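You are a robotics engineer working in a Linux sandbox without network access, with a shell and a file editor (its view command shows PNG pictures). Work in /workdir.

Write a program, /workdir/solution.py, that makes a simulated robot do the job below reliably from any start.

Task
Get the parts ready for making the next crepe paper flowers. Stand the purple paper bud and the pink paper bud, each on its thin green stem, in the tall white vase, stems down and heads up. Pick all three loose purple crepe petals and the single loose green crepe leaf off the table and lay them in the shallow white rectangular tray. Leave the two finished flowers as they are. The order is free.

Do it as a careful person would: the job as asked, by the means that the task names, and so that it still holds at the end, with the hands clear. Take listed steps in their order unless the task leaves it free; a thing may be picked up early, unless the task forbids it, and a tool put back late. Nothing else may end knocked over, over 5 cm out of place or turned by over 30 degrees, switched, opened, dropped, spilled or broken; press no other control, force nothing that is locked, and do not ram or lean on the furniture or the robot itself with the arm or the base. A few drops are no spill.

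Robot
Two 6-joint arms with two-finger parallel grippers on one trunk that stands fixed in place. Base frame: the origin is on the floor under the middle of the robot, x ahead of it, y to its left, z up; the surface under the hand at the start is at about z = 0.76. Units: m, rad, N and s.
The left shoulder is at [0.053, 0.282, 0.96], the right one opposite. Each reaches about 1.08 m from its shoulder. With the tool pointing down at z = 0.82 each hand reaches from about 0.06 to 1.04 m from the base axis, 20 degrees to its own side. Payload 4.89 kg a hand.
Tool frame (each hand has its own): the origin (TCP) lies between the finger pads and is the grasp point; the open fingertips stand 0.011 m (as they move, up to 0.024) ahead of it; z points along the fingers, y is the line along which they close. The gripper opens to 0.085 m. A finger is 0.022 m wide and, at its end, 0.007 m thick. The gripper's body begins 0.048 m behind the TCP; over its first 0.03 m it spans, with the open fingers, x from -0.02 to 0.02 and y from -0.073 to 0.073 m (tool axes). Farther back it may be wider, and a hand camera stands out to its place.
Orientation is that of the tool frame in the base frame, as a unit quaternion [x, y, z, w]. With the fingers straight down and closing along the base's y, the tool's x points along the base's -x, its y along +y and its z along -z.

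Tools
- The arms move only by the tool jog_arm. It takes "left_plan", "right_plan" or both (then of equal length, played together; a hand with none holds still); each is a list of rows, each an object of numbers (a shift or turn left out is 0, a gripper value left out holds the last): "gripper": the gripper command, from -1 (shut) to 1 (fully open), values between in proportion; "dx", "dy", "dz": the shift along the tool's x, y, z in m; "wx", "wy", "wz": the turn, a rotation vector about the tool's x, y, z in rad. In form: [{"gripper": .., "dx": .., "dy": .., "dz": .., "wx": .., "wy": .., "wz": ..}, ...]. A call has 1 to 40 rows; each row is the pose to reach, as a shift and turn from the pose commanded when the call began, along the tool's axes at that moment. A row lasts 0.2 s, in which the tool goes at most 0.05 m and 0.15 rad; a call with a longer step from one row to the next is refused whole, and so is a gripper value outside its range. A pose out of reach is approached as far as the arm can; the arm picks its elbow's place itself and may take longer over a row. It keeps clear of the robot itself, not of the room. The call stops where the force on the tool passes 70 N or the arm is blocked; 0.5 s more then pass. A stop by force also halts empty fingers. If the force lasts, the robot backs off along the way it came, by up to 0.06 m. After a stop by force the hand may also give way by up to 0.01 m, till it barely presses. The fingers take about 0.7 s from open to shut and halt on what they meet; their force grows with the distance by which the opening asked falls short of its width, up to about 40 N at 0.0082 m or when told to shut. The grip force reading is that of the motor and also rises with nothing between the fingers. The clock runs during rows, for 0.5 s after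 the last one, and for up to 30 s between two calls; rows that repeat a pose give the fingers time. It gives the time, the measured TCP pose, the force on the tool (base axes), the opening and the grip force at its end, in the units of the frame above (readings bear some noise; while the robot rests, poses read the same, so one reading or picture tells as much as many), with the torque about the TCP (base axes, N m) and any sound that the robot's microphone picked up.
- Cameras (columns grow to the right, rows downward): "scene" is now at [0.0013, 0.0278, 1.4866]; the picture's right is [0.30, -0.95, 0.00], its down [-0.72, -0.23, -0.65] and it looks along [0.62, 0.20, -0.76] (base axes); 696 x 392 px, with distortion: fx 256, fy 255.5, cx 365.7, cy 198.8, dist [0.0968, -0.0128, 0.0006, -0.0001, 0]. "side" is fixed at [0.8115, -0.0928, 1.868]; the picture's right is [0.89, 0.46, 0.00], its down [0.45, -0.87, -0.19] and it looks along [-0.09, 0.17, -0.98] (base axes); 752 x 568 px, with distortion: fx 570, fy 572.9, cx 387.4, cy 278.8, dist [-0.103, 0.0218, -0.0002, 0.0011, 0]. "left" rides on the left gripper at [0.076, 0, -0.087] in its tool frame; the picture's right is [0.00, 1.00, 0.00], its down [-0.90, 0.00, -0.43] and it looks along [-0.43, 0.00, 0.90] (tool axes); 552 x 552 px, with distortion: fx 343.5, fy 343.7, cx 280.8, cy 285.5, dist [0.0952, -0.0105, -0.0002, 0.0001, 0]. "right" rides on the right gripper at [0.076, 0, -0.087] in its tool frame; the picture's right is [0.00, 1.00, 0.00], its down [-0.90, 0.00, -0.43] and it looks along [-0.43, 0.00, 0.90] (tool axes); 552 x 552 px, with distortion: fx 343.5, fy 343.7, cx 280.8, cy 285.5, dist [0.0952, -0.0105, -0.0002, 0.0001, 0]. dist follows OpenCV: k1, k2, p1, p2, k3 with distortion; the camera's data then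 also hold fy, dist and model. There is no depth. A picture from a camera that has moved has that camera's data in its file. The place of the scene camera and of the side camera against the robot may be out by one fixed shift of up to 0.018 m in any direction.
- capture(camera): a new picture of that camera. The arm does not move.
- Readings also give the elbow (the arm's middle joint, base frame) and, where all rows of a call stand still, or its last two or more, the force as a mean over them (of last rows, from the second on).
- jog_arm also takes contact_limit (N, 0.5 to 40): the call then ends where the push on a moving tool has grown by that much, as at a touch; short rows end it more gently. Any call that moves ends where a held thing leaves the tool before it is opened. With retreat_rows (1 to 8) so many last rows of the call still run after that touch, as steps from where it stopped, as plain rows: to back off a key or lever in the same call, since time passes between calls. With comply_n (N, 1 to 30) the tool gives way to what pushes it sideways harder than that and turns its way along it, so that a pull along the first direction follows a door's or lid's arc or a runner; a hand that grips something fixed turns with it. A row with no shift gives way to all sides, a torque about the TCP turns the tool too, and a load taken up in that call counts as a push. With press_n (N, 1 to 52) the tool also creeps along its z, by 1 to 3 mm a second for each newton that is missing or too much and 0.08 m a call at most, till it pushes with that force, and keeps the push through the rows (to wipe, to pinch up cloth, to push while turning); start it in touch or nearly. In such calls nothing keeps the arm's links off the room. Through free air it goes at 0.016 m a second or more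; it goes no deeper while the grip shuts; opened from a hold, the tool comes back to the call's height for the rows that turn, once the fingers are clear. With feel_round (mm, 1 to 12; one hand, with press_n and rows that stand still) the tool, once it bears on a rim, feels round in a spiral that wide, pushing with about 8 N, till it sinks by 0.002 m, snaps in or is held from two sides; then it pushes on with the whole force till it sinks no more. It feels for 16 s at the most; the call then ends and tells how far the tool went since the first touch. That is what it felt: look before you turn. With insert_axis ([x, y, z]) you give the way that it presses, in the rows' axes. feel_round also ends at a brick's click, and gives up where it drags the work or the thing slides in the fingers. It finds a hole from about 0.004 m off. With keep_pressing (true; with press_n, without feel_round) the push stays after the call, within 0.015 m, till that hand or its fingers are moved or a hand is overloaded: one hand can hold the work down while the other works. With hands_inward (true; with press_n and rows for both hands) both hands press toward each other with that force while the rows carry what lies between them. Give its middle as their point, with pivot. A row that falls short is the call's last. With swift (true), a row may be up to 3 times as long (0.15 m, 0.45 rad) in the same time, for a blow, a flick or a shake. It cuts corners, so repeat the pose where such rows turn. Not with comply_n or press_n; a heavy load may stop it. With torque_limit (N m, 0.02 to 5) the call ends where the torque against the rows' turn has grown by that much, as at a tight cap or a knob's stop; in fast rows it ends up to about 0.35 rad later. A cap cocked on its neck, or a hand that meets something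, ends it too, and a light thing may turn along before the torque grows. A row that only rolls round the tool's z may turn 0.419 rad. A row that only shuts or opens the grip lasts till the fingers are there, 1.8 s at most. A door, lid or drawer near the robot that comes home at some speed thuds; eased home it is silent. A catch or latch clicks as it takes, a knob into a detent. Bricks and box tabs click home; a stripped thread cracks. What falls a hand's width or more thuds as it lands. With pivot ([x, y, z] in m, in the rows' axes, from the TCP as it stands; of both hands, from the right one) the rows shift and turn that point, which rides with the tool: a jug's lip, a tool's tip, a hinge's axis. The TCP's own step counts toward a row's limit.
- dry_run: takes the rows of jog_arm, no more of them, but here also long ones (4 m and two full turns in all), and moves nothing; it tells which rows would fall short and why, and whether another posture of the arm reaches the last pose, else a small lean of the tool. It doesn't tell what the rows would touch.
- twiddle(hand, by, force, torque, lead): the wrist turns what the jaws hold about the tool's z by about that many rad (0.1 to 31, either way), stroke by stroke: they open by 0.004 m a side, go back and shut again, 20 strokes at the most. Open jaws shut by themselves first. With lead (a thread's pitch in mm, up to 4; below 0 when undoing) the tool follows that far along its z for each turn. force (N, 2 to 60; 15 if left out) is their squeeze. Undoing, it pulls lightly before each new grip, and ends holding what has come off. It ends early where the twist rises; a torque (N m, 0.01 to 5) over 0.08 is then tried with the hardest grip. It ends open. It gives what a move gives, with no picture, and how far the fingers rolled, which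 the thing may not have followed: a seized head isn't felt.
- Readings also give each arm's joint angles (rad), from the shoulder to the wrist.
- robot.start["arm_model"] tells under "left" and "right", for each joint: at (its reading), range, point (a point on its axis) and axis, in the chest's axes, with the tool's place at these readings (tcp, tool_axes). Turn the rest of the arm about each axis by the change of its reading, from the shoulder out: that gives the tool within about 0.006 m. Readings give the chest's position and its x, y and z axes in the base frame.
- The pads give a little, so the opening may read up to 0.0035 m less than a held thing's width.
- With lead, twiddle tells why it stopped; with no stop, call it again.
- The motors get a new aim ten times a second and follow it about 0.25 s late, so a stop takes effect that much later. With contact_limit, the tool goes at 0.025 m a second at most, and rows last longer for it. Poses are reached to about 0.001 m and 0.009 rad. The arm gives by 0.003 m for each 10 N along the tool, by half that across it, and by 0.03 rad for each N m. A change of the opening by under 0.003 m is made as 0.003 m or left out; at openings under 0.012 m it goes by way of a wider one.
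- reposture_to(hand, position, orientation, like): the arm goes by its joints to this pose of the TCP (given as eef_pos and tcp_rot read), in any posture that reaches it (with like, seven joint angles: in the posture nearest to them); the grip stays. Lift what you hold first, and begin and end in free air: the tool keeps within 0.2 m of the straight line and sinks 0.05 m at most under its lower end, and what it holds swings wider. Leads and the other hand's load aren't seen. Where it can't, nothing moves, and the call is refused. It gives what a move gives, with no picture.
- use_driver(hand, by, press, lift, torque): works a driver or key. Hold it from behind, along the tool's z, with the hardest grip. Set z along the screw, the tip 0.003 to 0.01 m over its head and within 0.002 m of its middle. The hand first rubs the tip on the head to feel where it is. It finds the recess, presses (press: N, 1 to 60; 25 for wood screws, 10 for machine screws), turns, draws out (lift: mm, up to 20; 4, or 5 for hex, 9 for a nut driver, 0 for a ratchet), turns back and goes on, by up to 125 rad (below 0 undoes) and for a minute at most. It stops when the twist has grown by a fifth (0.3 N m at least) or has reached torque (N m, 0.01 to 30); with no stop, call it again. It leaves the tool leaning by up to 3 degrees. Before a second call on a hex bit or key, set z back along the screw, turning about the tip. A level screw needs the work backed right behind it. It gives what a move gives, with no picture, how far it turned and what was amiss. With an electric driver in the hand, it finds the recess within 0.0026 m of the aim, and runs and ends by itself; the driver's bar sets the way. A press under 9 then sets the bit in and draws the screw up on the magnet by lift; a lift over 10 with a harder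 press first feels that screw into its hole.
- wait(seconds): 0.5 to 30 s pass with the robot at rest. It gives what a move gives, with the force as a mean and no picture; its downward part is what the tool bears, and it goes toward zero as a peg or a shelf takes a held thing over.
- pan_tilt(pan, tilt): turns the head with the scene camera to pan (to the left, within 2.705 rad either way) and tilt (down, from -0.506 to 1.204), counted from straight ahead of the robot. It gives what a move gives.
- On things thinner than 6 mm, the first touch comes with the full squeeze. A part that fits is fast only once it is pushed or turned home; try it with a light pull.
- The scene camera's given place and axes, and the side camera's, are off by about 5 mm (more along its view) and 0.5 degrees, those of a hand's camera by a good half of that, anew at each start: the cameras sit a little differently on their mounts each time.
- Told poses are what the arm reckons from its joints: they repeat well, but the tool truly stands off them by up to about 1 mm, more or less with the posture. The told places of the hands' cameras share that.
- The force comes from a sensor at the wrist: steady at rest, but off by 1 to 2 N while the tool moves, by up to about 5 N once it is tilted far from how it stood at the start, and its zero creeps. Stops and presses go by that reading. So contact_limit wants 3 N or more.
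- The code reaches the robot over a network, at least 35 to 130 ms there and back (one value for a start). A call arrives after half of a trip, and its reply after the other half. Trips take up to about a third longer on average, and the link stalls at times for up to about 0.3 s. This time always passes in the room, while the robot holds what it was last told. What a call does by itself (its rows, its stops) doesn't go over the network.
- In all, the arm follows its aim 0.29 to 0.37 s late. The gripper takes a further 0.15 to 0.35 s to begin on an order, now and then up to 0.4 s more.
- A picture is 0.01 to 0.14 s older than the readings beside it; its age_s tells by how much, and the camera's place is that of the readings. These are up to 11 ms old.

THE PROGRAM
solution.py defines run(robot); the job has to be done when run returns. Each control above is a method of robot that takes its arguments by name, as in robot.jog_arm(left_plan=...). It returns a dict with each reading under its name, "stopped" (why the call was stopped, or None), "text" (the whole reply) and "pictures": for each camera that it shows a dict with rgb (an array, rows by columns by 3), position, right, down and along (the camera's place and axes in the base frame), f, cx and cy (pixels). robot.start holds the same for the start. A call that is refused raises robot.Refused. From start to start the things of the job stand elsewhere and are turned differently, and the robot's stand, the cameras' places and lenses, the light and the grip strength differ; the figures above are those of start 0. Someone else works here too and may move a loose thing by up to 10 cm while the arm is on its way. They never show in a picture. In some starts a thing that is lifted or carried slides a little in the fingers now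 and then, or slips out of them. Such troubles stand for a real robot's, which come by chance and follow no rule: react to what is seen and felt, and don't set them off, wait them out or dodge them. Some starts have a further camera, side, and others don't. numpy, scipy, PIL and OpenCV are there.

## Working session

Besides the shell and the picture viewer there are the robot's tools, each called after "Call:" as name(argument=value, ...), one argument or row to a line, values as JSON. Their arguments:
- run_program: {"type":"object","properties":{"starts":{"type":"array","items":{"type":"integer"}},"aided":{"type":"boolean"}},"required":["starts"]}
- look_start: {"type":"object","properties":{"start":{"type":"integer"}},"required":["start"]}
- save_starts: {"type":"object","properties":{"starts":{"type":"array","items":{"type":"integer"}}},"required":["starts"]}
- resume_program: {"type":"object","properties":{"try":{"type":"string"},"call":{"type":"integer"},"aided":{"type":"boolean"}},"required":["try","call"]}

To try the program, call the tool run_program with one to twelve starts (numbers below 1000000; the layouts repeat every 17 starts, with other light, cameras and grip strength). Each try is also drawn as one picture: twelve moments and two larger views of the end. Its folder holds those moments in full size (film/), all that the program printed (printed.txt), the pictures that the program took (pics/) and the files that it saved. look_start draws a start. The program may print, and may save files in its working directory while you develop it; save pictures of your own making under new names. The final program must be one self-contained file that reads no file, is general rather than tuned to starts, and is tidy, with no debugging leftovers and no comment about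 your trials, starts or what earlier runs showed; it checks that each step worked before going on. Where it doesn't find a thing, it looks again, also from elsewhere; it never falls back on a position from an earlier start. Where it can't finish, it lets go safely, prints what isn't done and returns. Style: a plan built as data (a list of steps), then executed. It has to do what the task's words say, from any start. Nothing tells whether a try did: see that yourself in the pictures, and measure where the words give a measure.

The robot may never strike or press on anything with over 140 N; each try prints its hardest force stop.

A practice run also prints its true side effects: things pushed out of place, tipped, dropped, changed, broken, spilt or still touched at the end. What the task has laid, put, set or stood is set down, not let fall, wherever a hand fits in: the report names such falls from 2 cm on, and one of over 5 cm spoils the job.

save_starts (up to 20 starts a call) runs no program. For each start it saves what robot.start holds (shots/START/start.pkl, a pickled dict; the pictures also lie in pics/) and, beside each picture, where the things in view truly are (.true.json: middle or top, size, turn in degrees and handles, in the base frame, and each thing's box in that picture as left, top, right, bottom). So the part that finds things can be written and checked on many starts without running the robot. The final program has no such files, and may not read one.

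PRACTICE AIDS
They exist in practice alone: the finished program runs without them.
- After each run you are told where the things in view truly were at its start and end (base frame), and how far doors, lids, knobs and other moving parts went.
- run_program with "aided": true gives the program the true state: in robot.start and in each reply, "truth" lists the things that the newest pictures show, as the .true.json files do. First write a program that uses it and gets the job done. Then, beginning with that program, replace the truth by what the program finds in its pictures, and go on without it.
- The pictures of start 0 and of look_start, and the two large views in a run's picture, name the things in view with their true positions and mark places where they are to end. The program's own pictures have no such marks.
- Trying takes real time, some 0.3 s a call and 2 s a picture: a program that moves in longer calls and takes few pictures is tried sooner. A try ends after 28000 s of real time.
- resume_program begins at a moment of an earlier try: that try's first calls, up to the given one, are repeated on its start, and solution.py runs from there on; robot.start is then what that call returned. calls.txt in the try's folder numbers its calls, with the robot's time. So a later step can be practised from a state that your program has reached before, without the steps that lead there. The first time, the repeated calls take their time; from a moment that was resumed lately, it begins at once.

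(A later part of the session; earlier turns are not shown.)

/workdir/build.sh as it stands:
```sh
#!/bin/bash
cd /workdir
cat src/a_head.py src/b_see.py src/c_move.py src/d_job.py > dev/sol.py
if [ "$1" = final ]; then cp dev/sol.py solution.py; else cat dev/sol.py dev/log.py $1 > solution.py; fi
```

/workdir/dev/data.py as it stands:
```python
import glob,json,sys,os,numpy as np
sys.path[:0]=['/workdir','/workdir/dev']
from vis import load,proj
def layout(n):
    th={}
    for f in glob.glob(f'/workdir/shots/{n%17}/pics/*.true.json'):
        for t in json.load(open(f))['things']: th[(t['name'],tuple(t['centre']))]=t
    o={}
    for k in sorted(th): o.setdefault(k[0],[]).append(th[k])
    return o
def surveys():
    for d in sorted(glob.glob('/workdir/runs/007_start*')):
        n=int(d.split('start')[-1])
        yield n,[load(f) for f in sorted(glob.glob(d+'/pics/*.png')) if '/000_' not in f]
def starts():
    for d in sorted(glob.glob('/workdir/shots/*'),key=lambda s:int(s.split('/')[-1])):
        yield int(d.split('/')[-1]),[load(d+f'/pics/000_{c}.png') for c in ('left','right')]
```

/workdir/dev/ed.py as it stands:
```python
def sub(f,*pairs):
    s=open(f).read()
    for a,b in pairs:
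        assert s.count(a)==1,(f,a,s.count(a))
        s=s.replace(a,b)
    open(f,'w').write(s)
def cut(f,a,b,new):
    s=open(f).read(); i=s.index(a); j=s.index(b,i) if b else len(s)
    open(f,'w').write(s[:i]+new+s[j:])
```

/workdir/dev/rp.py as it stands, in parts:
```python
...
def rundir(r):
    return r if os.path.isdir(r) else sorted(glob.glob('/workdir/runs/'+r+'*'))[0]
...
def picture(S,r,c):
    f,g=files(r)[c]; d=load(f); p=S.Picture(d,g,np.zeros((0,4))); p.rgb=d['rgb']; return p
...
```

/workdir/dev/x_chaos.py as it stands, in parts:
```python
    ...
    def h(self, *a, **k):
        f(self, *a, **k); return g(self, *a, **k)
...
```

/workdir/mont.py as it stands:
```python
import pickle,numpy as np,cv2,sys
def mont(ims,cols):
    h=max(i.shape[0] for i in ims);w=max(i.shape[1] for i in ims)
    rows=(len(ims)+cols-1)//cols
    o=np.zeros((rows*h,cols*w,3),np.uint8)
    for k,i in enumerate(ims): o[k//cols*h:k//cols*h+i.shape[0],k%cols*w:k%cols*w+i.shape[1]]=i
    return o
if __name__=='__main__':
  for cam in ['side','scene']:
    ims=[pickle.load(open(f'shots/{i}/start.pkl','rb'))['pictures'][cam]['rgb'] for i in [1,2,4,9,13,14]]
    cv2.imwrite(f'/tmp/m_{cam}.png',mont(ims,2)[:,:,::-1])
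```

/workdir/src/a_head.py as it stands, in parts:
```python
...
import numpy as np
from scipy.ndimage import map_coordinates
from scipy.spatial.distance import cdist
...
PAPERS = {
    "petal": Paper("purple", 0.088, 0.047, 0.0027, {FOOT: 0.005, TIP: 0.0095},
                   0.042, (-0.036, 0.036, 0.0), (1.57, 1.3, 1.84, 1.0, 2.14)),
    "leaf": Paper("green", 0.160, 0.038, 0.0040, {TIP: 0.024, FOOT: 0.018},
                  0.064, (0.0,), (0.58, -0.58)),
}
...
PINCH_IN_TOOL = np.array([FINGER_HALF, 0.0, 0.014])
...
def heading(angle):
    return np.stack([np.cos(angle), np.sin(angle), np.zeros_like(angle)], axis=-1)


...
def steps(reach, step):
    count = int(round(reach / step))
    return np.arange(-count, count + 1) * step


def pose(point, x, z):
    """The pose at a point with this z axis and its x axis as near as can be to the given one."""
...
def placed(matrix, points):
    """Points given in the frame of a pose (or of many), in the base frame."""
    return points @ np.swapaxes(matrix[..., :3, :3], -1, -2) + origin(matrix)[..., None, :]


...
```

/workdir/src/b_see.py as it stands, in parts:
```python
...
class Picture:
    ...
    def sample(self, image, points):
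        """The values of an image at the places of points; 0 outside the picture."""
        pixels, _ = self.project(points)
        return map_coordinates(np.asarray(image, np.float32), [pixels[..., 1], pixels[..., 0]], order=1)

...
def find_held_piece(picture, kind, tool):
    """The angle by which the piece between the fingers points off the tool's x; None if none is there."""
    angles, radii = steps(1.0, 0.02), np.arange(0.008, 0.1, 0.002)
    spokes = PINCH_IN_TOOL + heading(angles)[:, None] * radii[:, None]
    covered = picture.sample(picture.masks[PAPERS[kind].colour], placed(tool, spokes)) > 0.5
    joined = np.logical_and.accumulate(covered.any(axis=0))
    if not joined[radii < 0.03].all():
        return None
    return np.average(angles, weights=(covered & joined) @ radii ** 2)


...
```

```bash
cd /workdir; sed -n 330,610p src/d_job.py; cat dev/log.py dev/x_chaos.py
```

```text
        swing = find_held_piece(self.rig.see(hand), kind, self.rig.pose(hand))
        if swing is None:
            raise Failed(f"the {kind} is not between the fingers")
        self.rig.loads[hand] = Load(kind, swing)

    def look_at_tray(self, hand, distance=0.42, rolls=(0.0,), aside=0.0):
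        picture = self.rig.look_down(hand, tray_rim(self.scene.tray)[0][::4], distance, rolls, aside)
        tray = find_tray([picture], self.scene.tray)
        if tray is None:
            raise Failed("the tray is no longer where it was")
        self.scene.tray = tray
        self.scene.follow_vase(picture)
        return picture

    def lay_piece(self, hand, kind):
        """Carry the held piece in low over the rim and set it down. If the tray has moved, look past the piece."""
        rig, scene = self.rig, self.scene
        for _ in range(LOOKS):
            tool = plan_laying(rig, hand, scene.tray, self.laid[kind])
            rig.travel(hand, plan_way_in(rig, hand, backed_off(tool, HOVER)))
            self.check_piece(hand)
            stopped = rig.follow(hand, between(rig.pose(hand), backed_off(tool, HOVER), 0.025))
            picture = rig.see(hand)
            if stopped or find_held_piece(picture, kind, rig.pose(hand)) is None:
                return self.let_go(hand, OFF_TIP)
            if tray_stays(picture, scene.tray):
                return self.set_down(hand, tool, OFF_TIP)
            self.look_at_tray(hand, 0.48, aside=-0.42 * np.copysign(1, rig.loads[hand].grip))
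        raise Failed("the tray does not stay in its place")

    def check_tray(self, hand, kind):
        """More of the tray must be covered in the colour of this kind than before."""
        paper, picture = PAPERS[kind], self.look_at_tray(hand)
        floor = self.scene.tray.middle + grid(steps(0.11, 0.002), steps(0.11, 0.002), [2 * TRAY_FLOOR])
        covered = picture.sample(picture.masks[paper.colour], floor[in_tray(self.scene.tray, floor)]).sum() * 0.002 ** 2
        if covered < self.covered[kind] + 0.15 * paper.area:
            raise Failed(f"the {kind} is not to be seen in the tray")
        self.covered[kind] = covered
        self.laid[kind] += 1

    def set_down(self, hand, tool, opening):
        """Lower a load till it is down or the hand touches, let go, and draw back."""
        rig = self.rig
        rig.move(hand, backed_off(tool, 0.02))
        if rig.feel(hand, tool) > 0.003:
            rig.move(hand, backed_off(rig.pose(hand), 0.003))
        self.let_go(hand, opening)

    def let_go(self, hand, opening):
        self.rig.set_jaws(hand, opening)
        self.rig.loads[hand] = None
        self.lift(hand)

    # Buds

    def stand_in_vase(self, kind):
        rig = self.rig
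        hand = self.take_bud(kind, self.next_loose(kind))
        for _ in range(LOOKS):
            hand = self.pass_bud(hand)
            if held_at(rig.loads[hand].grip) > 0.14 and self.insert_bud(hand):
                return self.check_vase(kind)
        raise Failed(f"the {kind} does not stay in a grip that lets it reach the bottom of the vase")

    def take_bud(self, kind, bud):
        """Pick a bud up by its stem. Returns the hand that holds it."""
        rig = self.rig
        hand, _ = plan_stem_grasp(rig, bud, None)
        for _ in range(LOOKS):
            rig.park(OTHER[hand])
            bud, clutter = self.look_closer(hand, kind, bud)
            hand, tool = plan_stem_grasp(rig, bud, clutter)
            rig.park(OTHER[hand])
            rig.travel(hand, backed_off(tool, APPROACH), WIDE)
            closer = self.find_again(rig.see(hand), kind, bud, 0.012)
            if closer is None:
                continue
            along = held_at(grip_seen(tool, bud))
            tool = shifted(tool, level(on_bud(closer, along) - on_bud(bud, along)))
            rig.set_jaws(hand, AROUND_STEM)
            self.land(hand, tool)
            rig.set_jaws(hand, 0.0)
            rig.loads[hand] = Load(kind, grip_seen(rig.pose(hand), closer))
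            self.check_stem(hand)
            self.lift(hand)
            self.check_stem(hand)
            return hand
        raise Failed(f"the {kind} does not stay where it was seen")

    def holds_stem(self, hand):
        return 1.3 * STEM_RADIUS < self.rig.opening(hand) < 5 * STEM_RADIUS

    def check_stem(self, hand):
        if not self.holds_stem(hand):
            raise Failed(f"the {hand} hand has no stem between its fingers")

    def measure_grip(self, hand, picture):
        """The bud in a hand, as the other hand's camera shows it."""
        self.check_stem(hand)
        (kind, expected), tool = self.rig.loads[hand], self.rig.pose(hand)
        grip = find_held_bud(picture, kind, tool, expected)
        if grip is None:
            raise Failed(f"the {kind} is not to be seen in the {hand} hand")
        self.rig.loads[hand] = Load(kind, grip)
        return bud_in(tool, grip)

    def pass_bud(self, giver):
        """Pass the bud on: from low on its stem to just below its head, or back. Returns the hand that holds it."""
        rig, taker = self.rig, OTHER[giver]
        rig.park(taker)
        for _ in range(LOOKS):
            kind, grip = rig.loads[giver]
            new_grip = HIGH_GRIP if held_at(grip) < 0.135 else LOW_GRIP
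            offer, facing = plan_handover(rig, giver, new_grip)
            rig.travel(giver, offer)
            rig.travel(taker, backed_off(holding(new_grip, bud_in(offer, grip), facing), 0.13), WIDE)
            bud = self.measure_grip(giver, rig.see(taker))
            take = holding(new_grip, bud, facing)
            if bud.axis[2] > 0.97 and rig.arms[taker].links(take[None])[1][0]:
                break
            rig.park(taker)
        else:
            raise Failed("the bud does not stay upright in the fingers")
        rig.move(taker, backed_off(take, 0.08), 0.035)
        rig.move(taker, backed_off(take, 0.03))
        if rig.feel(taker, take) > 0.005 and rig.feel(taker, take) > 0.005:
            raise Failed("the hands met before the stem was between the fingers")
        rig.set_jaws(taker, 0.0)
        self.check_stem(taker)
        rig.set_jaws(giver, 0.03)
        rig.loads[giver], rig.loads[taker] = None, Load(kind, new_grip)
        rig.move(giver, backed_off(rig.pose(giver), 0.13))
        self.check_stem(taker)
        return taker

    def insert_bud(self, hand):
        """Lower the held bud into the vase and let go. False if it is held too low on its stem for that."""
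        rig, scene, watcher = self.rig, self.scene, OTHER[hand]
        for _ in range(LOOKS):
            rig.park(watcher)
            way = plan_insertion(rig, hand, rig.loads[hand].grip)
            if way is None:
                raise Failed(f"the {hand} hand does not reach over the vase")
            facing, side = way

            def tool_at(depth=None):
                grip = rig.loads[hand].grip
                bud = sunk_in_vase(grip, scene.vase, facing, side)
                return holding(grip, bud if depth is None else over_vase(bud, depth), facing)

            rig.travel(hand, shifted(tool_at(-0.025), -0.14 * facing))
            from_behind = rig.see(hand)
            if not self.vase_stays([from_behind]):
                continue
            rig.move(hand, tool_at(-0.025))
            head = on_bud(bud_in(rig.pose(hand), rig.loads[hand].grip), HEAD_MIDDLE + steps(0.012, 0.012))
            from_aside = rig.look(watcher, np.vstack([head, scene.vase + 0.1 * UP]),
                                  side_views(facing, SIDE[watcher]), either_way(0, 0.6))
            self.measure_grip(hand, from_aside)
            if not (self.vase_stays([from_aside]) and self.vase_stays([from_behind, from_aside])):
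                continue
            if sunk_in_vase(rig.loads[hand].grip, scene.vase, facing, side).end[2] > TABLE + VASE_FLOOR + 0.026:
                return False
            rig.move(hand, tool_at(-0.015))
            left_to_go = rig.feel(hand, tool_at(0.05))
            bud = self.measure_grip(hand, rig.see(watcher))
            if left_to_go > 0.01 or span(over_vase(bud, 0.0).end - scene.vase) > VASE_MOUTH:
                rig.move(hand, tool_at(-0.025))
                continue
            rig.move(hand, tool_at(0.12), pace=0.015)
            if rig.feel(hand, tool_at()) > 0.008:
                rig.feel(hand, tool_at())
            self.check_stem(hand)
            self.let_go(hand, OFF_STEM)
            rig.set_jaws(hand, WIDE)
            return True
        raise Failed("the stem does not find the mouth of the vase")

    def vase_stays(self, pictures):
        """Find the vase in new pictures. False if it has to be approached anew."""
        before, found = self.scene.vase, find_vase(pictures, self.scene.vase)
        if found is None:
            return len(pictures) == 1
        self.scene.vase = found
        return span(found - before) < 0.02

    def check_vase(self, kind):
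        pictures = [self.rig.see(hand) for hand in HANDS]
        for other in (kind, *self.scene.heads):
            head = find_head(pictures, other, self.scene.vase)
            if head is not None:
                self.scene.heads[other] = head
        if kind not in self.scene.heads:
            raise Failed(f"the head of the {kind} is not to be seen over the vase")

    # Trying, and getting clear after a failure

    def attempt(self, step):
        for _ in range(TRIES_PER_STEP):
            try:
                getattr(self, step.action)(step.thing)
                return True
            except (Failed, self.rig.robot.Refused) as trouble:
                print(f"{step.thing}: {trouble}")
                if isinstance(trouble, Missing):
                    break
                self.surveyed = False
                self.get_clear()
        return False

    def get_clear(self):
        """Set down whatever the hands still hold, and bring them up and away."""
        for action in (self.draw_back, self.put_back, self.rig.park):
            for hand in sorted(HANDS, key=lambda hand: self.rig.loads[hand] is not None):
                try:
                    action(hand)
                except (Failed, self.rig.robot.Refused) as trouble:
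                    print(f"{hand} hand: {trouble}")

    def draw_back(self, hand):
        rig, load = self.rig, self.rig.loads[hand]
        if load and load.kind in BUDS and not self.holds_stem(hand):
            rig.loads[hand] = load = None
        if load is None and rig.opening(hand) < 2.5 * HEAD_RADIUS:
            rig.set_jaws(hand, rig.opening(hand) + 0.009)
        tool = rig.pose(hand)
        if tool[2, 3] < TABLE + APPROACH or (load is None and rig.room(hand, tool[None])[0] < 0.01):
            self.lift(hand)
        if load and load.kind in PAPERS and find_held_piece(rig.see(hand), load.kind, rig.pose(hand)) is None:
            rig.set_jaws(hand, OFF_TIP)
            rig.loads[hand] = None

    def put_back(self, hand):
        """Lay a load on a bare part of the table."""
        rig, load = self.rig, self.rig.loads[hand]
        if load is None:
            return
        rig.park(OTHER[hand])
        middle = np.array([0.64, 0.1 * SIDE[hand], TABLE])
        clutter = Clutter(rig.look_down(hand, middle[None], 0.56), self.scene.tray)
        choices = grid(steps(0.12, 0.04), steps(0.24, 0.04), compass(8))
        spots, axes = middle + level(choices), heading(choices[:, 2])
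        if load.kind in PAPERS:
            poses = pose(spots + (FINGER_REACH + 0.003) * UP, axes, -UP)
        else:
            poses = holding(load.grip, Bud(spots - axes * BUD_LENGTH / 2 + HEAD_RADIUS * UP, axes), -UP)
        room = rig.room_to_approach(hand, poses, WIDE, clutter)
        k = cheapest(3 * span(choices) + 0.2 * rig.twist(hand, poses), room, 0.015)
        if k is None:
            raise Failed(f"there is no bare place for the {load.kind}")
        rig.travel(hand, backed_off(poses[k], APPROACH))
        self.set_down(hand, poses[k], OFF_TIP)

    def left_to_do(self, failed):
        """The steps that do not hold, by a fresh look at the whole table."""
        try:
            self.survey()
        except (Failed, self.rig.robot.Refused) as trouble:
            print(trouble)
            return failed
        counts = Counter(failed) | Counter({step: len(self.scene.loose[step.thing]) for step in PLAN})
        return list(counts.elements())


def run(robot):
    job, to_do = Job(robot), PLAN
    for step in PREPARATION:
        job.attempt(step)
    for _ in range(ROUNDS):
        to_do = job.left_to_do([step for step in to_do if not job.attempt(step)])
        if not to_do:
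            break
    job.get_clear()
    for step in to_do:
        print(f"Not done: {step.action.replace('_', ' ')}: {step.thing}")
    if not to_do:
        print("The petals and the leaf lie in the tray, and both buds stand in the vase.")


# ---- dev logging
import functools, time, traceback
np.set_printoptions(precision=4, suppress=True, linewidth=200)
_LOG = []
_N = [0]
def _log(*a):
    if not _LOG: _LOG.append(open('log.txt', 'w'))
    print(*a, file=_LOG[0], flush=True)
def _short(v):
    if isinstance(v, Piece): return f'Piece({v.middle[:2]},{np.degrees(bearing(v.axis)):.0f}deg,{v.length*1000:.0f}x{v.width*1000:.0f})'
    if isinstance(v, Bud): return f'Bud({v.end},{v.axis})'
    if isinstance(v, np.ndarray) and v.shape == (4, 4): return f'Pose({v[:3,3]},x{v[:3,0].round(2)},z{v[:3,2].round(2)})'
    if isinstance(v, (tuple, list)) and not isinstance(v, Tray): return '[' + ', '.join(_short(x) for x in v[:6]) + ']'
    if isinstance(v, (Picture, Clutter, Rig, Job, Scene)): return '.'
    if isinstance(v, np.ndarray) and v.size > 9: return f'arr{v.shape}'
    return str(v)
def _wrap(f, name, pre):
    @functools.wraps(f)
    def g(*a, **k):
        if pre: _log('>>', name, _short(a))
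        t = time.process_time()
        r = f(*a, **k)
        if not pre or r is not None: _log('  =', name, _short(r), '(%.1fs)' % (time.process_time() - t))
        return r
    return g
for _n in ('plan_squeeze_', 'plan_slide', 'plan_laying', 'plan_stem_grasp', 'plan_handover', 'plan_insertion', 'find_vase', 'find_tray', 'find_head', 'find_held_piece', 'plan_x'):
    if _n in globals(): globals()[_n] = _wrap(globals()[_n], _n, False)
for _n, _f in list(vars(Job).items()):
    if callable(_f) and not _n.startswith('_') and _n not in ('holds_stem', 'check_stem', 'keep_tray', 'tries_at', 'find_again'): setattr(Job, _n, _wrap(_f, _n, True))
class _Spy:
    def __init__(s, r): s.r = r; s.start = r.start; s.Refused = r.Refused
    def __getattr__(s, name):
        def call(**k):
            _N[0] += 1
            try: r = getattr(s.r, name)(**k)
            except s.Refused as e: _log('   REFUSED', e); raise
            if name == 'capture':
                _log('   #%d capture' % _N[0], k['camera'])
                for t in r.get('truth', []): _log('        truth', t['name'], t['centre'], {q: t[q] for q in ('yaw', 'tilt', 'lies_open', 'foot_top_z') if q in t})
            else:
                for h in HANDS:
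                    if h + '_plan' in k: _log('   #%d' % _N[0], h, len(k[h + '_plan']), 'rows', {q: v for q, v in k.items() if 'plan' not in q and q != 'insert_axis'} or '', 't', r['t'], r[h + '_eef_pos'], 'gap', r[h + '_finger_gap'], 'F', r[h + '_contact_force'], (r['stopped'] or '')[:150])
            if 'sound' in r and r['sound']: _log('      sound', r['sound'])
            return r
        return call
_run = run
class _Abort(Exception): pass
_F = [0]
_gc = Job.get_clear
def _get_clear(self):
    import sys
    e = sys.exc_info()[1]
    if e is not None:
        _log('!! FAILED', repr(e)); _F[0] += 1
        if _F[0] > _MAXF: raise _Abort()
    _gc(self)
Job.get_clear = _get_clear
_MAXF = 5
_tu = Job.true_up_camera
def _true_up(self, hand):
    _tu(self, hand); _log('  camera error', hand, self.rig.camera_errors[hand])
Job.true_up_camera = _true_up
_ct = Job.check_tray
def _check_tray(self, hand, kind):
    _ct(self, hand, kind); _log('  covered', {k: round(v / PAPERS[k].area, 2) for k, v in self.covered.items()})
Job.check_tray = _check_tray
def run(robot):
    try: _run(_Spy(robot))
    except _Abort: print('ABORT')

import random
_R = random.SystemRandom()
_MAXF = 9
def _shift(): return _R.uniform(0.03, 0.1) * heading(_R.uniform(0, 6.28))
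def _before(name, f):
    g = getattr(Job, name)
    def h(self, *a, **k):
        f(self, *a, **k); return g(self, *a, **k)
    setattr(Job, name, h)
def _tray(self, *a):
    if _R.random() < 0.4:
        s = _shift(); _log('CHAOS tray', s); self.scene.tray = Tray(self.scene.tray.middle + s, self.scene.tray.yaw + _R.uniform(-.3, .3))
def _vase(self, *a):
    if _R.random() < 0.6:
        s = _shift(); _log('CHAOS vase', s); self.scene.vase = self.scene.vase + s
_before('lay_piece', _tray); _before('insert_bud', _vase)
_mg = Job.measure_grip
_once = [1]
def _measure(self, hand, picture):
    b = _mg(self, hand, picture)
    if b.end[2] < TABLE + VASE_HEIGHT - 0.02 and _once and _R.random() < 0.5:
        _once.pop(); _log('CHAOS failure in the vase'); raise Failed('chaos')
    return b
Job.measure_grip = _measure
_lc = Job.look_closer
def _closer(self, hand, kind, thing):
    if _R.random() < 0.3:
        s = _shift(); _log('CHAOS thing', s)
        thing = moved_by(thing, s) if kind in PAPERS else Bud(thing.end + s, thing.axis)
    return _lc(self, hand, kind, thing)
Job.look_closer = _closer
```

```bash
cd /workdir; for d in runs/024_* runs/025_*; do echo $d; grep -E "find_held_piece|>> take_piece" $d/log.txt | sed -E 's/.*take_piece \[\., (left|right), (leaf|petal).*/|\2/; s/.*find_held_piece (None|-?[0-9]\.?[0-9]{0,2}).*/\1/' | tr '\n' ' '; echo; done; cat dev/rp.py; cat dev/rq.py
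```

```text
runs/024_start177
|leaf 0.03 0.00 0.00 |petal -0.01 0.29 -0.02 |petal -0.14 -0.14 0.21 |petal -0.29 -0.35 -0.15 -0.46 -0.12 -0.43 0.01 -0.43 -0.24 -0.45 -0.59 -0.45 |petal -0.00 -0.05 -0.05 
runs/024_start194
|leaf -0.02 -0.00 -0.00 |petal 0.10 0.35 0.08 |petal 0.13 0.09 0.35 |petal 0.01 -0.31 0.00 -0.31 -0.17 
runs/024_start200
|leaf -0.09 -0.31 -0.31 |petal -0.04 -0.30 -0.31 |petal 0.11 -0.01 -0.15 |petal 0.03 0.04 0.05 
runs/024_start201
|leaf -0.13 -0.05 -0.04 |petal -0.04 0.01 -0.05 |petal 0.07 0.34 -0.08 0.34 -0.14 |petal 0.12 0.02 0.04 
runs/024_start202
|leaf -0.08 -0.22 -0.23 |petal 0.13 -0.11 -0.09 |petal -0.15 -0.14 0.20 |petal -0.14 -0.08 -0.06 
runs/024_start203
|leaf -0.35 -0.10 -0.11 |petal 0.12 0.12 0.12 |petal -0.01 -0.02 0.34 |petal -0.16 -0.06 -0.02 -0.07 |petal -0.01 0.06 -0.03 
runs/024_start204
|leaf -0.10 -0.10 -0.11 |petal 0.14 0.15 0.15 |petal -0.22 -0.19 -0.33 |petal -0.23 -0.17 -0.03 
runs/024_start205
|leaf -0.13 -0.39 -0.39 |petal -0.02 -0.10 -0.09 |petal 0.06 0.18 -0.19 |petal 0.06 0.02 -0.07 
runs/024_start206
|leaf 0.05 0.01 0.01 |petal 0.06 0.09 -0.07 |petal 0.00 -0.37 0.38 0.03 0.26 0.01 0.38 |petal -0.16 -0.16 -0.04 
runs/024_start211
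|leaf -0.40 -0.59 -0.59 |petal 0.08 0.36 0.09 0.07 0.07 0.07 0.06 |petal 0.08 0.05 0.38 |petal -0.14 -0.25 -0.11 -0.22 -0.08 
runs/025_start217
|leaf -0.01 0.04 0.05 |petal -0.15 -0.03 -0.19 |petal 0.06 -0.30 -0.35 |petal 0.06 0.09 0.18 
runs/025_start220
|leaf 0.09 -0.79 -0.79 |petal -0.19 -0.18 -0.17 -0.16 -0.16 -0.17 -0.17 |petal 0.02 0.02 -0.10 -0.55 0.31 -0.31 0.10 |petal 0.10 0.14 0.15 0.10 0.12 0.11 0.12 0.15 0.09 0.12 0.13 -0.06 |petal -0.02 -0.08 -0.10 -0.10 0.00 -0.10 -0.02 -0.11 -0.00 -0.09 -0.02 0.09 |petal -0.04 0.41 -0.30 -0.33 0.23 
runs/025_start222
|leaf 0.06 0.06 |leaf -0.07 -0.09 -0.07 |petal -0.07 -0.18 -0.18 -0.14 -0.15 |petal 0.01 0.04 0.12 -0.13 0.38 |petal -0.12 None -0.09 |petal -0.02 -0.06 -0.06 -0.02 -0.08 
runs/025_start224
|leaf -0.01 -0.27 -0.27 |petal 0.11 0.04 0.03 |petal -0.10 -0.49 0.16 -0.34 -0.36 |petal 0.04 0.03 -0.19 0.18 0.04 
runs/025_start226
|leaf 0.12 -0.01 -0.02 |petal -0.05 -0.10 -0.04 -0.10 -0.06 |petal 0.09 0.05 -0.15 0.05 -0.21 |petal 0.10 0.06 0.07 -0.38 -0.01 
runs/025_start229
|leaf -0.15 -0.25 -0.24 |petal 0.00 -0.10 -0.09 -0.08 -0.09 |petal 0.10 0.10 0.06 -0.22 0.23 -0.14 0.31 |petal 0.11 -0.69 -0.11 
runs/025_start231
|leaf -0.08 -0.18 -0.16 |petal 0.06 -0.06 0.07 |petal 0.05 0.28 -0.09 |petal 0.14 0.16 0.14 -0.47 -0.01 
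runs/025_start233
|leaf -0.14 -0.24 -0.25 |petal -0.03 -0.07 -0.08 |petal 0.10 0.05 0.05 0.16 0.34 |petal 0.11 0.02 0.01 
"""rp.py RUN cols scale calls... -> montage of the pictures of those logged calls"""
import sys,glob,re,os,cv2,numpy as np
sys.path[:0]=['/workdir','/workdir/dev']
from vis import load
def rundir(r):
    return r if os.path.isdir(r) else sorted(glob.glob('/workdir/runs/'+r+'*'))[0]
def files(r):
    d=rundir(r)
    fs=sorted((f for f in glob.glob(d+'/pics/*.png') if '/000_' not in f),key=lambda f:int(os.path.basename(f).split('_')[0]))
    out={};gap={'left':.085,'right':.085};k=0
    for l in open(d+'/log.txt'):
        m=re.match(r'\s+#(\d+) (left|right) .* gap ([\d.]+)',l)
        if m: gap[m[2]]=float(m[3])
        m=re.match(r'\s+#(\d+) capture (\w+)',l)
        if m and k<len(fs): out[int(m[1])]=(fs[k],gap[m[2]]); k+=1
    return out
def picture(S,r,c):
    f,g=files(r)[c]; d=load(f); p=S.Picture(d,g,np.zeros((0,4))); p.rgb=d['rgb']; return p
if __name__=='__main__':
    from mont import mont
    F=files(sys.argv[1]); sc=float(sys.argv[3]); ims=[]
    for c in sys.argv[4:]:
        i=cv2.resize(cv2.imread(F[int(c)][0]),None,fx=sc,fy=sc,interpolation=cv2.INTER_AREA)
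        cv2.putText(i,c+' '+os.path.basename(F[int(c)][0])[:-4],(3,14),0,0.5,(0,255,255),1); ims.append(i)
    cv2.imwrite('/tmp/m.png',mont(ims,int(sys.argv[2])))
"""rq.py cols scale RUN:call,call ... -> montage"""
import sys,cv2
sys.path[:0]=['/workdir','/workdir/dev']
import rp
from mont import mont
ims=[]; sc=float(sys.argv[2])
for a in sys.argv[3:]:
    r,cs=a.split(':'); F=rp.files('/workdir/runs/'+r)
    for c in cs.split(','):
        c=int(c)
        while c not in F: c-=1
        i=cv2.resize(cv2.imread(F[c][0]),None,fx=sc,fy=sc,interpolation=cv2.INTER_AREA)
        cv2.putText(i,f'{r} #{c}',(3,14),0,0.5,(0,255,255),1); ims.append(i)
cv2.imwrite('/tmp/m.png',mont(ims,int(sys.argv[1])))
```

```bash
cd /workdir; cat > dev/heldlist.py <<'E'
import re,sys,glob
sys.path[:0]=['/workdir','/workdir/dev']
import rp
def held(run):
    out=[];last=None;kind=None
    for l in open(run+'/log.txt'):
        m=re.match(r'\s+#(\d+) capture (\w+)',l)
        if m: last=int(m[1])
        m=re.match(r'>> take_piece \[\., (left|right), (leaf|petal)',l)
        if m: kind=m[2]; out.append(None)
        m=re.match(r'\s+= find_held_piece (\S+)',l)
        if m: out.append((last,kind,None if m[1]=='None' else float(m[1])))
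    return out
if __name__=='__main__':
    for r in sys.argv[1:]: print(r,[(h[0],h[1][0],h[2] and round(h[2],2)) if h else '|' for h in held(rp.rundir(r))])
E
python dev/heldlist.py 024_start177 025_start220 025_start222 025_start229; cat dev/vis.py | head -30
```

```text
024_start177 ['|', (42, 'l', 0.03), (46, 'l', 0.0), (48, 'l', 0.01), '|', (65, 'p', -0.02), (68, 'p', 0.3), (70, 'p', -0.02), '|', (87, 'p', -0.14), (90, 'p', -0.15), (92, 'p', 0.21), '|', (120, 'p', -0.29), (124, 'p', -0.36), (126, 'p', -0.16), (130, 'p', -0.47), (132, 'p', -0.13), (136, 'p', -0.43), (138, 'p', 0.01), (142, 'p', -0.44), (144, 'p', -0.25), (148, 'p', -0.45), (150, 'p', -0.59), (152, 'p', -0.45), '|', (182, 'p', -0.0), (188, 'p', -0.06), (190, 'p', -0.06)]
025_start220 ['|', (41, 'l', 0.1), (46, 'l', -0.79), (48, 'l', -0.8), '|', (65, 'p', -0.19), (69, 'p', -0.19), (71, 'p', -0.18), (77, 'p', -0.16), (79, 'p', -0.17), (85, 'p', -0.18), (87, 'p', -0.18), '|', (104, 'p', 0.02), (107, 'p', 0.02), (109, 'p', -0.1), (115, 'p', -0.55), (117, 'p', 0.31), (123, 'p', -0.32), (125, 'p', 0.1), '|', (154, 'p', 0.11), (158, 'p', 0.14), (160, 'p', 0.15), (166, 'p', 0.11), (168, 'p', 0.12), (174, 'p', 0.11), (176, 'p', 0.12), (182, 'p', 0.15), (184, 'p', 0.09), (190, 'p', 0.12), (192, 'p', 0.13), (196, 'p', -0.07), '|', (226, 'p', -0.02), (231, 'p', -0.09), (233, 'p', -0.11), (239, 'p', -0.11), (241, 'p', 0.01), (247, 'p', -0.1), (249, 'p', -0.02), (255, 'p', -0.12), (257, 'p', -0.01), (263, 'p', -0.09), (265, 'p', -0.03), (269, 'p', 0.1), '|', (297, 'p', -0.05), (300, 'p', 0.41), (302, 'p', -0.31), (308, 'p', -0.33), (310, 'p', 0.23)]
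025_start222 ['|', (41, 'l', 0.06), (42, 'l', 0.06), '|', (74, 'l', -0.07), (78, 'l', -0.09), (80, 'l', -0.07), '|', (97, 'p', -0.08), (100, 'p', -0.19), (102, 'p', -0.19), (108, 'p', -0.15), (110, 'p', -0.15), '|', (128, 'p', 0.01), (132, 'p', 0.04), (134, 'p', 0.13), (140, 'p', -0.13), (142, 'p', 0.38), '|', (171, 'p', -0.12), (175, 'p', None), (177, 'p', -0.09), '|', (205, 'p', -0.03), (208, 'p', -0.06), (210, 'p', -0.07), (216, 'p', -0.03), (218, 'p', -0.09)]
025_start229 ['|', (40, 'l', -0.15), (44, 'l', -0.26), (46, 'l', -0.24), '|', (63, 'p', 0.01), (66, 'p', -0.1), (68, 'p', -0.09), (74, 'p', -0.08), (76, 'p', -0.09), '|', (104, 'p', 0.11), (108, 'p', 0.11), (110, 'p', 0.06), (116, 'p', -0.23), (118, 'p', 0.24), (124, 'p', -0.15), (126, 'p', 0.31), '|', (143, 'p', 0.11), (148, 'p', -0.69), (150, 'p', -0.12)]
import numpy as np, cv2, json
def load(path):
    p=json.load(open(path[:-4]+'.json')); p={k:(np.array(v) if isinstance(v,list) else v) for k,v in p.items()}
    p['rgb']=cv2.imread(path)[:,:,::-1].copy(); return p
def proj(p,P):
    d=np.asarray(P,float)-p['position']; z=d@p['along']; x=d@p['right']/z; y=d@p['down']/z
    k1,k2,p1,p2,k3=p['dist']; r=x*x+y*y; s=1+k1*r+k2*r*r
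    return np.stack([p['f']*(x*s+2*p1*x*y+p2*(r+2*x*x))+p['cx'],p['fy']*(y*s+p1*(r+2*y*y)+2*p2*x*y)+p['cy']],-1)
def rect(p,o,u,v,ur,vr,res=0.0005,grid=0.02,gam=1):
    a=np.arange(ur[0],ur[1],res); b=np.arange(vr[1],vr[0],-res)
    P=np.asarray(o)+a[None,:,None]*np.asarray(u)+b[:,None,None]*np.asarray(v)
    m=proj(p,P).astype(np.float32); im=cv2.remap(p['rgb'],m[...,0],m[...,1],cv2.INTER_CUBIC)
    im=((im/255.)**gam*255).astype(np.uint8)[:,:,::-1].copy(); ov=im.copy()
    for g in np.arange(np.ceil(ur[0]/grid),ur[1]/grid)*grid:
        c=int(round((g-ur[0])/res)); cv2.line(ov,(c,0),(c,len(b)),(0,255,255),1); cv2.putText(im,'%d'%round(g*1000),(c-10,12),0,0.35,(0,0,255),1)
    for g in np.arange(np.ceil(vr[0]/grid),vr[1]/grid)*grid:
        c=int(round((vr[1]-g)/res)); cv2.line(ov,(0,c),(len(a),c),(0,255,255),1); cv2.putText(im,'%d'%round(g*1000),(0,c),0,0.35,(0,0,255),1)
    return cv2.addWeighted(im,0.75,ov,0.25,0)
```

```bash
cd /workdir; python dev/rq.py 6 0.55 024_start177:65,68,70,120,130,150 025_start220:41,46,48,115,297,300 025_start222:171,175,177,142 025_start229:143,148,116,118 024_start211:42,46 024_start206:120,124
```

```text
(no output)
```

View /tmp/m.png

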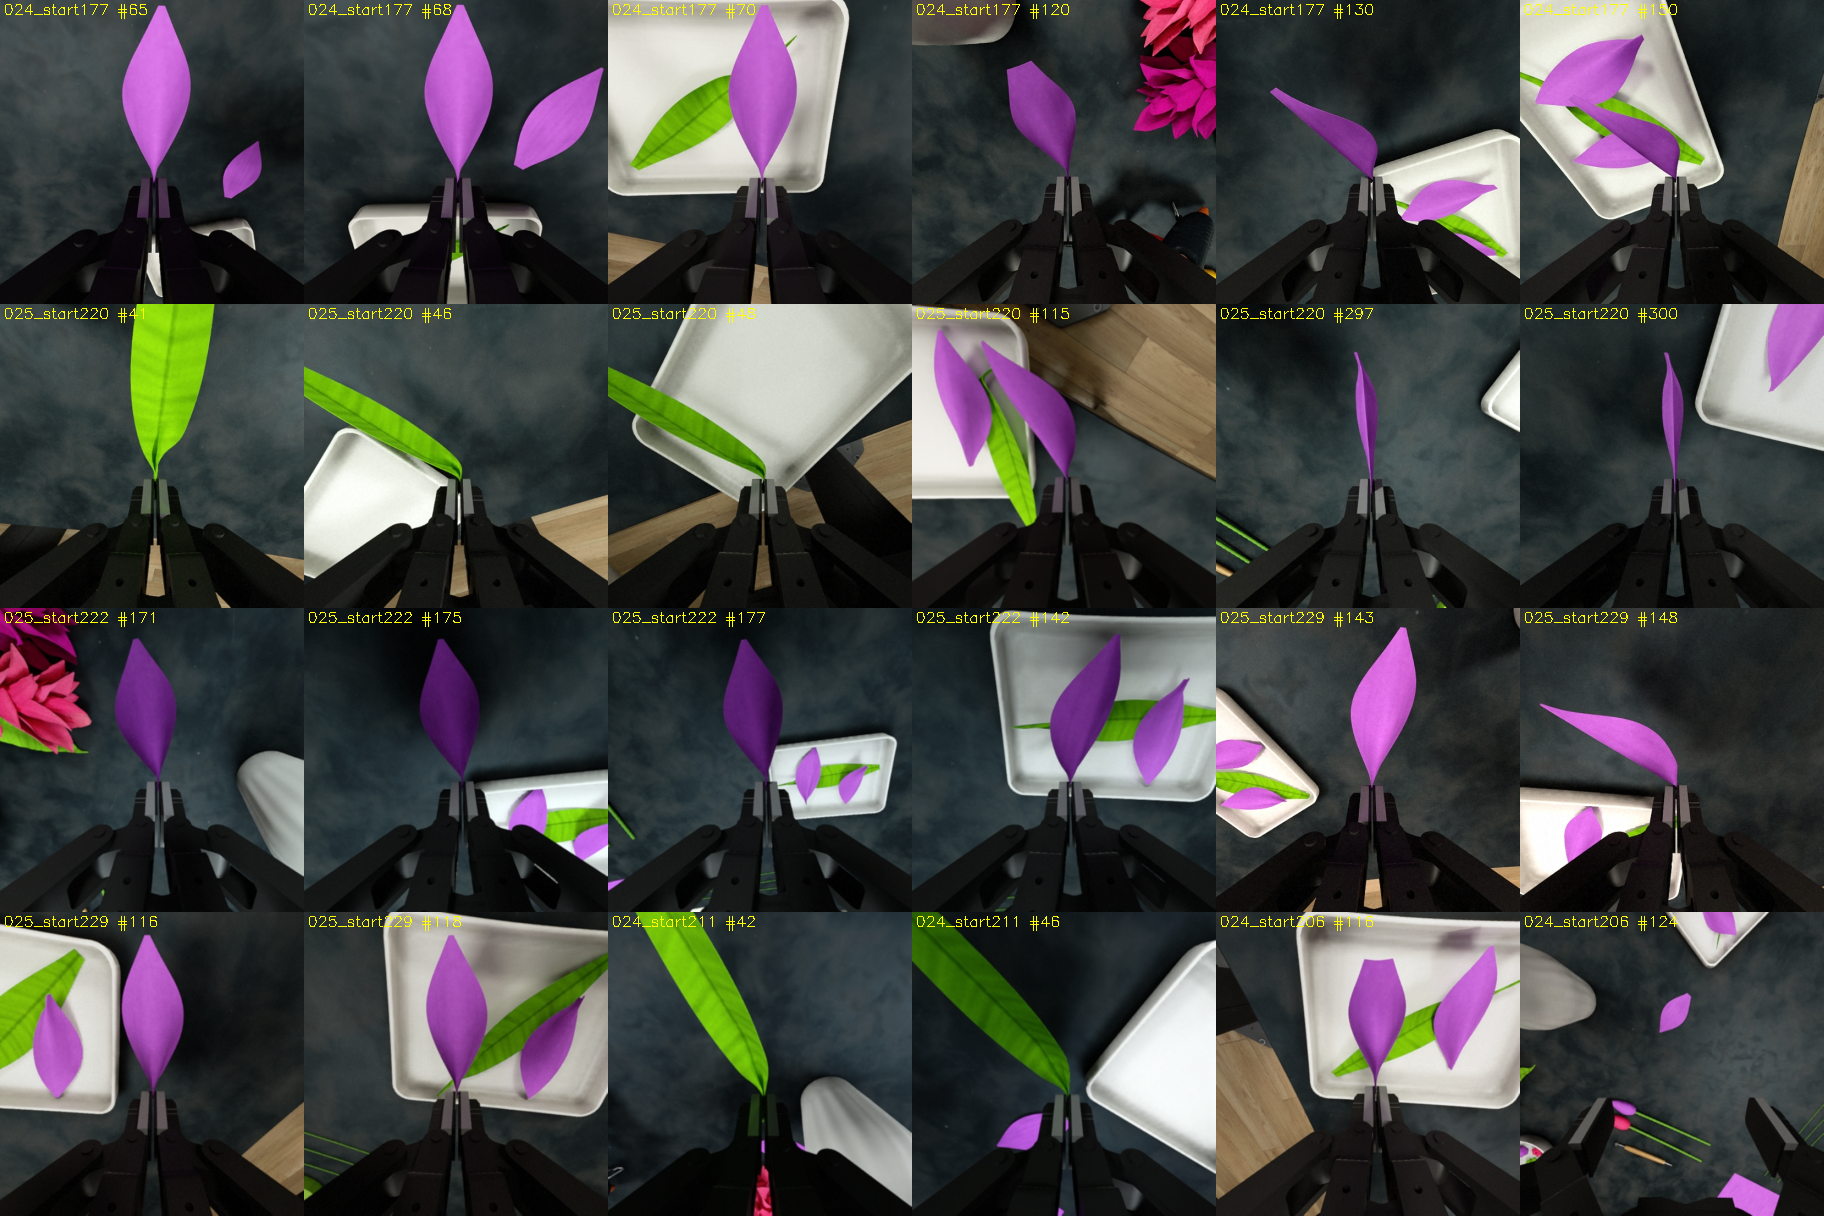

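```bash
cd /workdir; cat > /tmp/a.py <<'E'
import sys; sys.path[:0]=['/workdir','/workdir/dev']
import rp, cv2, numpy as np, sol as S
p=rp.picture(S,'025_start222',175)
rgb=cv2.GaussianBlur(p.rgb.astype(np.float32)/255,(0,0),.7); h=cv2.cvtColor(rgb,cv2.COLOR_RGB2HSV)
for y in range(180,320,12): print(y,[tuple(np.round([h[y,x,0],h[y,x,1],h[y,x,1]*h[y,x,2]],2)) for x in (250,265,275,285)])
E
python /tmp/a.py | sed 's/np.float32//g'; cat dev/t_see.py | head -50
```

```text
180 [((283.55), (0.77), (0.29)), ((284.12), (0.76), (0.31)), ((284.06), (0.76), (0.29)), ((283.75), (0.79), (0.28))]
192 [((283.17), (0.78), (0.29)), ((283.72), (0.76), (0.31)), ((284.0), (0.76), (0.29)), ((283.77), (0.78), (0.28))]
204 [((284.07), (0.78), (0.28)), ((283.73), (0.76), (0.31)), ((283.54), (0.77), (0.3)), ((283.8), (0.8), (0.28))]
216 [((284.51), (0.78), (0.28)), ((283.32), (0.76), (0.31)), ((283.6), (0.78), (0.3)), ((283.15), (0.79), (0.29))]
228 [((284.37), (0.79), (0.28)), ((283.59), (0.78), (0.31)), ((283.65), (0.77), (0.31)), ((282.65), (0.8), (0.3))]
240 [((284.38), (0.8), (0.26)), ((283.92), (0.76), (0.3)), ((283.38), (0.78), (0.31)), ((282.6), (0.78), (0.3))]
252 [((284.1), (0.82), (0.24)), ((284.35), (0.78), (0.3)), ((282.97), (0.77), (0.31)), ((282.62), (0.78), (0.3))]
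264 [((277.48), (0.66), (0.18)), ((284.27), (0.8), (0.27)), ((283.1), (0.78), (0.3)), ((283.02), (0.8), (0.29))]
276 [((197.17), (0.34), (0.09)), ((282.74), (0.79), (0.24)), ((283.67), (0.78), (0.28)), ((282.06), (0.81), (0.29))]
288 [((196.49), (0.32), (0.09)), ((203.16), (0.3), (0.09)), ((283.84), (0.8), (0.25)), ((282.38), (0.8), (0.28))]
300 [((195.38), (0.35), (0.08)), ((196.37), (0.31), (0.09)), ((197.06), (0.29), (0.09)), ((282.93), (0.81), (0.27))]
312 [((197.24), (0.37), (0.09)), ((197.85), (0.36), (0.09)), ((196.97), (0.33), (0.09)), ((258.1), (0.39), (0.11))]
import sys,time; sys.path[:0]=['/workdir/dev']
from data import *; import sol as S, itertools, cv2
np.set_printoptions(precision=1,suppress=True)
for n,ps in itertools.chain(surveys(),starts() if len(sys.argv)>1 else []):
    L=layout(n); P=[S.Picture(p,0.085,np.zeros((0,4))) for p in ps]
    s=f'{n} '
    for k,nm in (('petal','crepe petal'),('leaf','crepe leaf')):
        F=[f for p in P for f in S.find_pieces(p,k)]; C=np.array([t['centre'] for t in L[nm]])
        d=np.array([S.span(C-f.middle) for f in F]).reshape(-1,len(C))
        s+=f' {k} {(d<0.02).sum(0)} fp{(d.min(1)>0.02).sum()} e{d.min(1).max()*1000 if len(d) else 0:.0f}'
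        if len(F): s+=' %.0f-%.0f'%(min([f.width for f in F])*1000,max([f.width for f in F])*1000)
    for k,T in zip(S.BUDS,L['paper bud']):
        F=[b for p in P for b in S.find_lying_buds(p,k)]
        s+=f' {k[:3]} '+','.join('%.0f'%(S.span(S.middle_of(b)-T['centre'])*1000) for b in F)
    print(s)
```

```bash
cd /workdir; cat > /tmp/e.py <<'E'
import sys; sys.path.insert(0,'/workdir/dev')
from ed import *
sub('src/a_head.py',("from scipy.ndimage import map_coordinates","from scipy.ndimage import label, map_coordinates"))
sub('src/b_see.py',("""    angles, radii = steps(1.0, 0.02), np.arange(0.008, 0.1, 0.002)
    spokes = PINCH_IN_TOOL + heading(angles)[:, None] * radii[:, None]
    covered = picture.sample(picture.masks[PAPERS[kind].colour], placed(tool, spokes)) > 0.5
    joined = np.logical_and.accumulate(covered.any(axis=0))
    if not joined[radii < 0.03].all():
        return None
    return np.average(angles, weights=(covered & joined) @ radii ** 2)
""","""    angles, radii = steps(1.3, 0.02), np.arange(0.004, 0.1, 0.002)
    spokes = PINCH_IN_TOOL + heading(angles)[:, None] * radii[:, None]
    patches, _ = label(picture.sample(picture.masks[PAPERS[kind].colour], placed(tool, spokes)) > 0.5, np.ones((3, 3)))
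    held = (patches > 0) & np.isin(patches, patches[:, radii < 0.015])
    return np.average(angles, weights=held @ radii ** 2) if held[:, radii > 0.035].any() else None
"""))
E
python /tmp/e.py; ./build.sh; cat > dev/t_swing.py <<'E'
import sys,glob; sys.path[:0]=['/workdir','/workdir/dev']
import rp, numpy as np, sol as S
from heldlist import held
T=np.array([[0, 1, 0], [-0.903, 0, -0.43], [-0.43, 0, 0.903]])
def tool_of(p):
    R=p.axes.T@T
    return S.pose(p.eye-R@S.CAMERA_IN_TOOL,R[:,0],R[:,2])
if __name__=='__main__':
  for d in sorted(sum([glob.glob('/workdir/runs/'+a+'*') for a in sys.argv[1:]],[])):
    s=''
    for h in held(d):
        if h is None: s+=' |'; continue
        try: p=rp.picture(S,d,h[0])
        except KeyError: continue
        v=S.find_held_piece(p,h[1],tool_of(p))
        s+=' None#%d'%h[0] if v is None else ' %.2f'%v
        if h[2] is None: s+='(was None#%d)'%h[0]
    print(d[14:],s)
E
python dev/t_swing.py 022 023 024 025
```

```text
022_start182 
023_start171  | 0.10 -0.02 -0.01 | -0.12 0.02 0.02 | 0.14 0.14 0.03
023_start175  | -0.08 -0.14 -0.07 | 0.11 0.10 0.10 | 0.12 0.04 0.07
023_start177  | 0.14 0.15 0.15 | 0.15 0.16 0.17 | | | |
023_start179  | -0.05 0.06 -0.02 | 0.12 0.15 0.11 | -0.10 0.00 -0.16
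023_start180  | 0.15 0.16 0.17 | -0.01 0.08 0.09 | 0.14 0.16 0.13
023_start182  | -0.26 -0.28 -0.28 | -0.07 -0.06 -0.05 | 0.09 0.02 -0.17
024_start177  | 0.06 0.03 0.03 | 0.02 0.00 0.00 | -0.10 -0.12 -0.11 | -0.29 -0.38 -0.15 -0.50 -0.16 -0.46 -0.43 -0.46 -0.28 -0.57 -0.68 -0.52 | 0.03 -0.03 -0.03
024_start194  | -0.04 -0.02 -0.02 | 0.14 0.13 0.13 | 0.16 0.14 0.14 | -0.00 -0.38 -0.36 -0.37 -0.54
024_start200  | -0.15 -0.36 -0.35 | -0.08 -0.26 -0.27 | 0.07 0.30 0.30 | -0.03 -0.01 0.27
024_start201  | -0.13 -0.03 -0.02 | -0.04 0.04 -0.04 | 0.08 0.38 0.38 0.37 0.37 | 0.14 0.04 0.05
024_start202  | -0.02 -0.16 -0.17 | 0.15 -0.05 -0.03 | -0.08 -0.08 -0.09 | -0.08 -0.00 -0.23
024_start203  | -0.31 -0.06 -0.06 | 0.15 0.16 0.16 | 0.04 0.01 0.01 | -0.12 -0.02 -0.28 -0.03 | 0.19 0.10 0.31
024_start204  | -0.14 -0.14 -0.14 | 0.13 0.16 0.16 | -0.14 -0.15 -0.15 | -0.14 -0.13 -0.13
024_start205  | -0.07 -0.35 -0.35 | -0.08 -0.12 -0.12 | 0.14 0.27 0.27 | 0.16 0.12 -0.02
024_start206  | 0.10 0.07 0.07 | 0.12 0.30 -0.01 | 0.06 0.06 0.06 0.09 0.09 0.07 0.07 | -0.12 -0.11 -0.26
024_start211  | -0.41 -0.60 -0.61 | 0.14 0.14 0.14 0.11 0.11 0.12 0.12 | 0.14 0.11 0.11 | -0.12 -0.24 -0.41 -0.22 -0.09
025_start217  | 0.02 0.07 0.07 | -0.12 -0.16 -0.15 | 0.04 -0.13 -0.12 | 0.12 0.12 -0.05
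025_start220  | 0.09 -0.80 -0.80 | -0.20 -0.20 -0.20 -0.16 -0.17 -0.18 -0.18 | -0.04 -0.03 -0.18 -0.28 -0.28 -0.29 -0.28 | 0.11 0.14 0.15 0.11 0.13 0.12 0.12 0.14 0.10 0.12 0.13 0.09 | -0.03 -0.09 -0.09 -0.11 -0.29 -0.11 -0.31 -0.11 -0.31 -0.10 -0.31 -0.12 | -0.05 -0.03 0.13 -0.06 -0.15
025_start222  | 0.10 0.09 | -0.05 -0.07 -0.05 | -0.09 -0.18 -0.18 -0.15 -0.15 | 0.04 0.07 0.18 0.18 0.18 | -0.09 -0.09(was None#175) -0.12 | -0.04 -0.06 -0.07 -0.03 0.18
025_start224  | -0.05 -0.33 -0.32 | 0.10 -0.00 -0.00 | -0.20 -0.61 -0.62 -0.38 -0.38 | 0.00 -0.01 -0.23 0.17 0.34
025_start226  | 0.06 -0.08 -0.08 | -0.13 -0.12 -0.13 -0.15 -0.15 | 0.15 0.12 -0.10 0.11 0.12 | 0.16 0.12 0.15 -0.40 -0.54
025_start229  | -0.17 -0.28 -0.28 | 0.03 -0.08 -0.08 -0.06 -0.06 | 0.09 0.08 0.03 -0.02 -0.02 -0.17 -0.05 | 0.12 -0.67 -0.06
025_start231  | -0.08 -0.18 -0.17 | -0.00 0.01 -0.00 | 0.06 0.28 0.28 | 0.07 0.09 0.08 -0.36 -0.50
025_start233  | -0.16 -0.26 -0.27 | -0.04 -0.10 -0.10 | 0.11 0.05 0.05 0.16 0.16 | 0.11 0.02 -0.13
```

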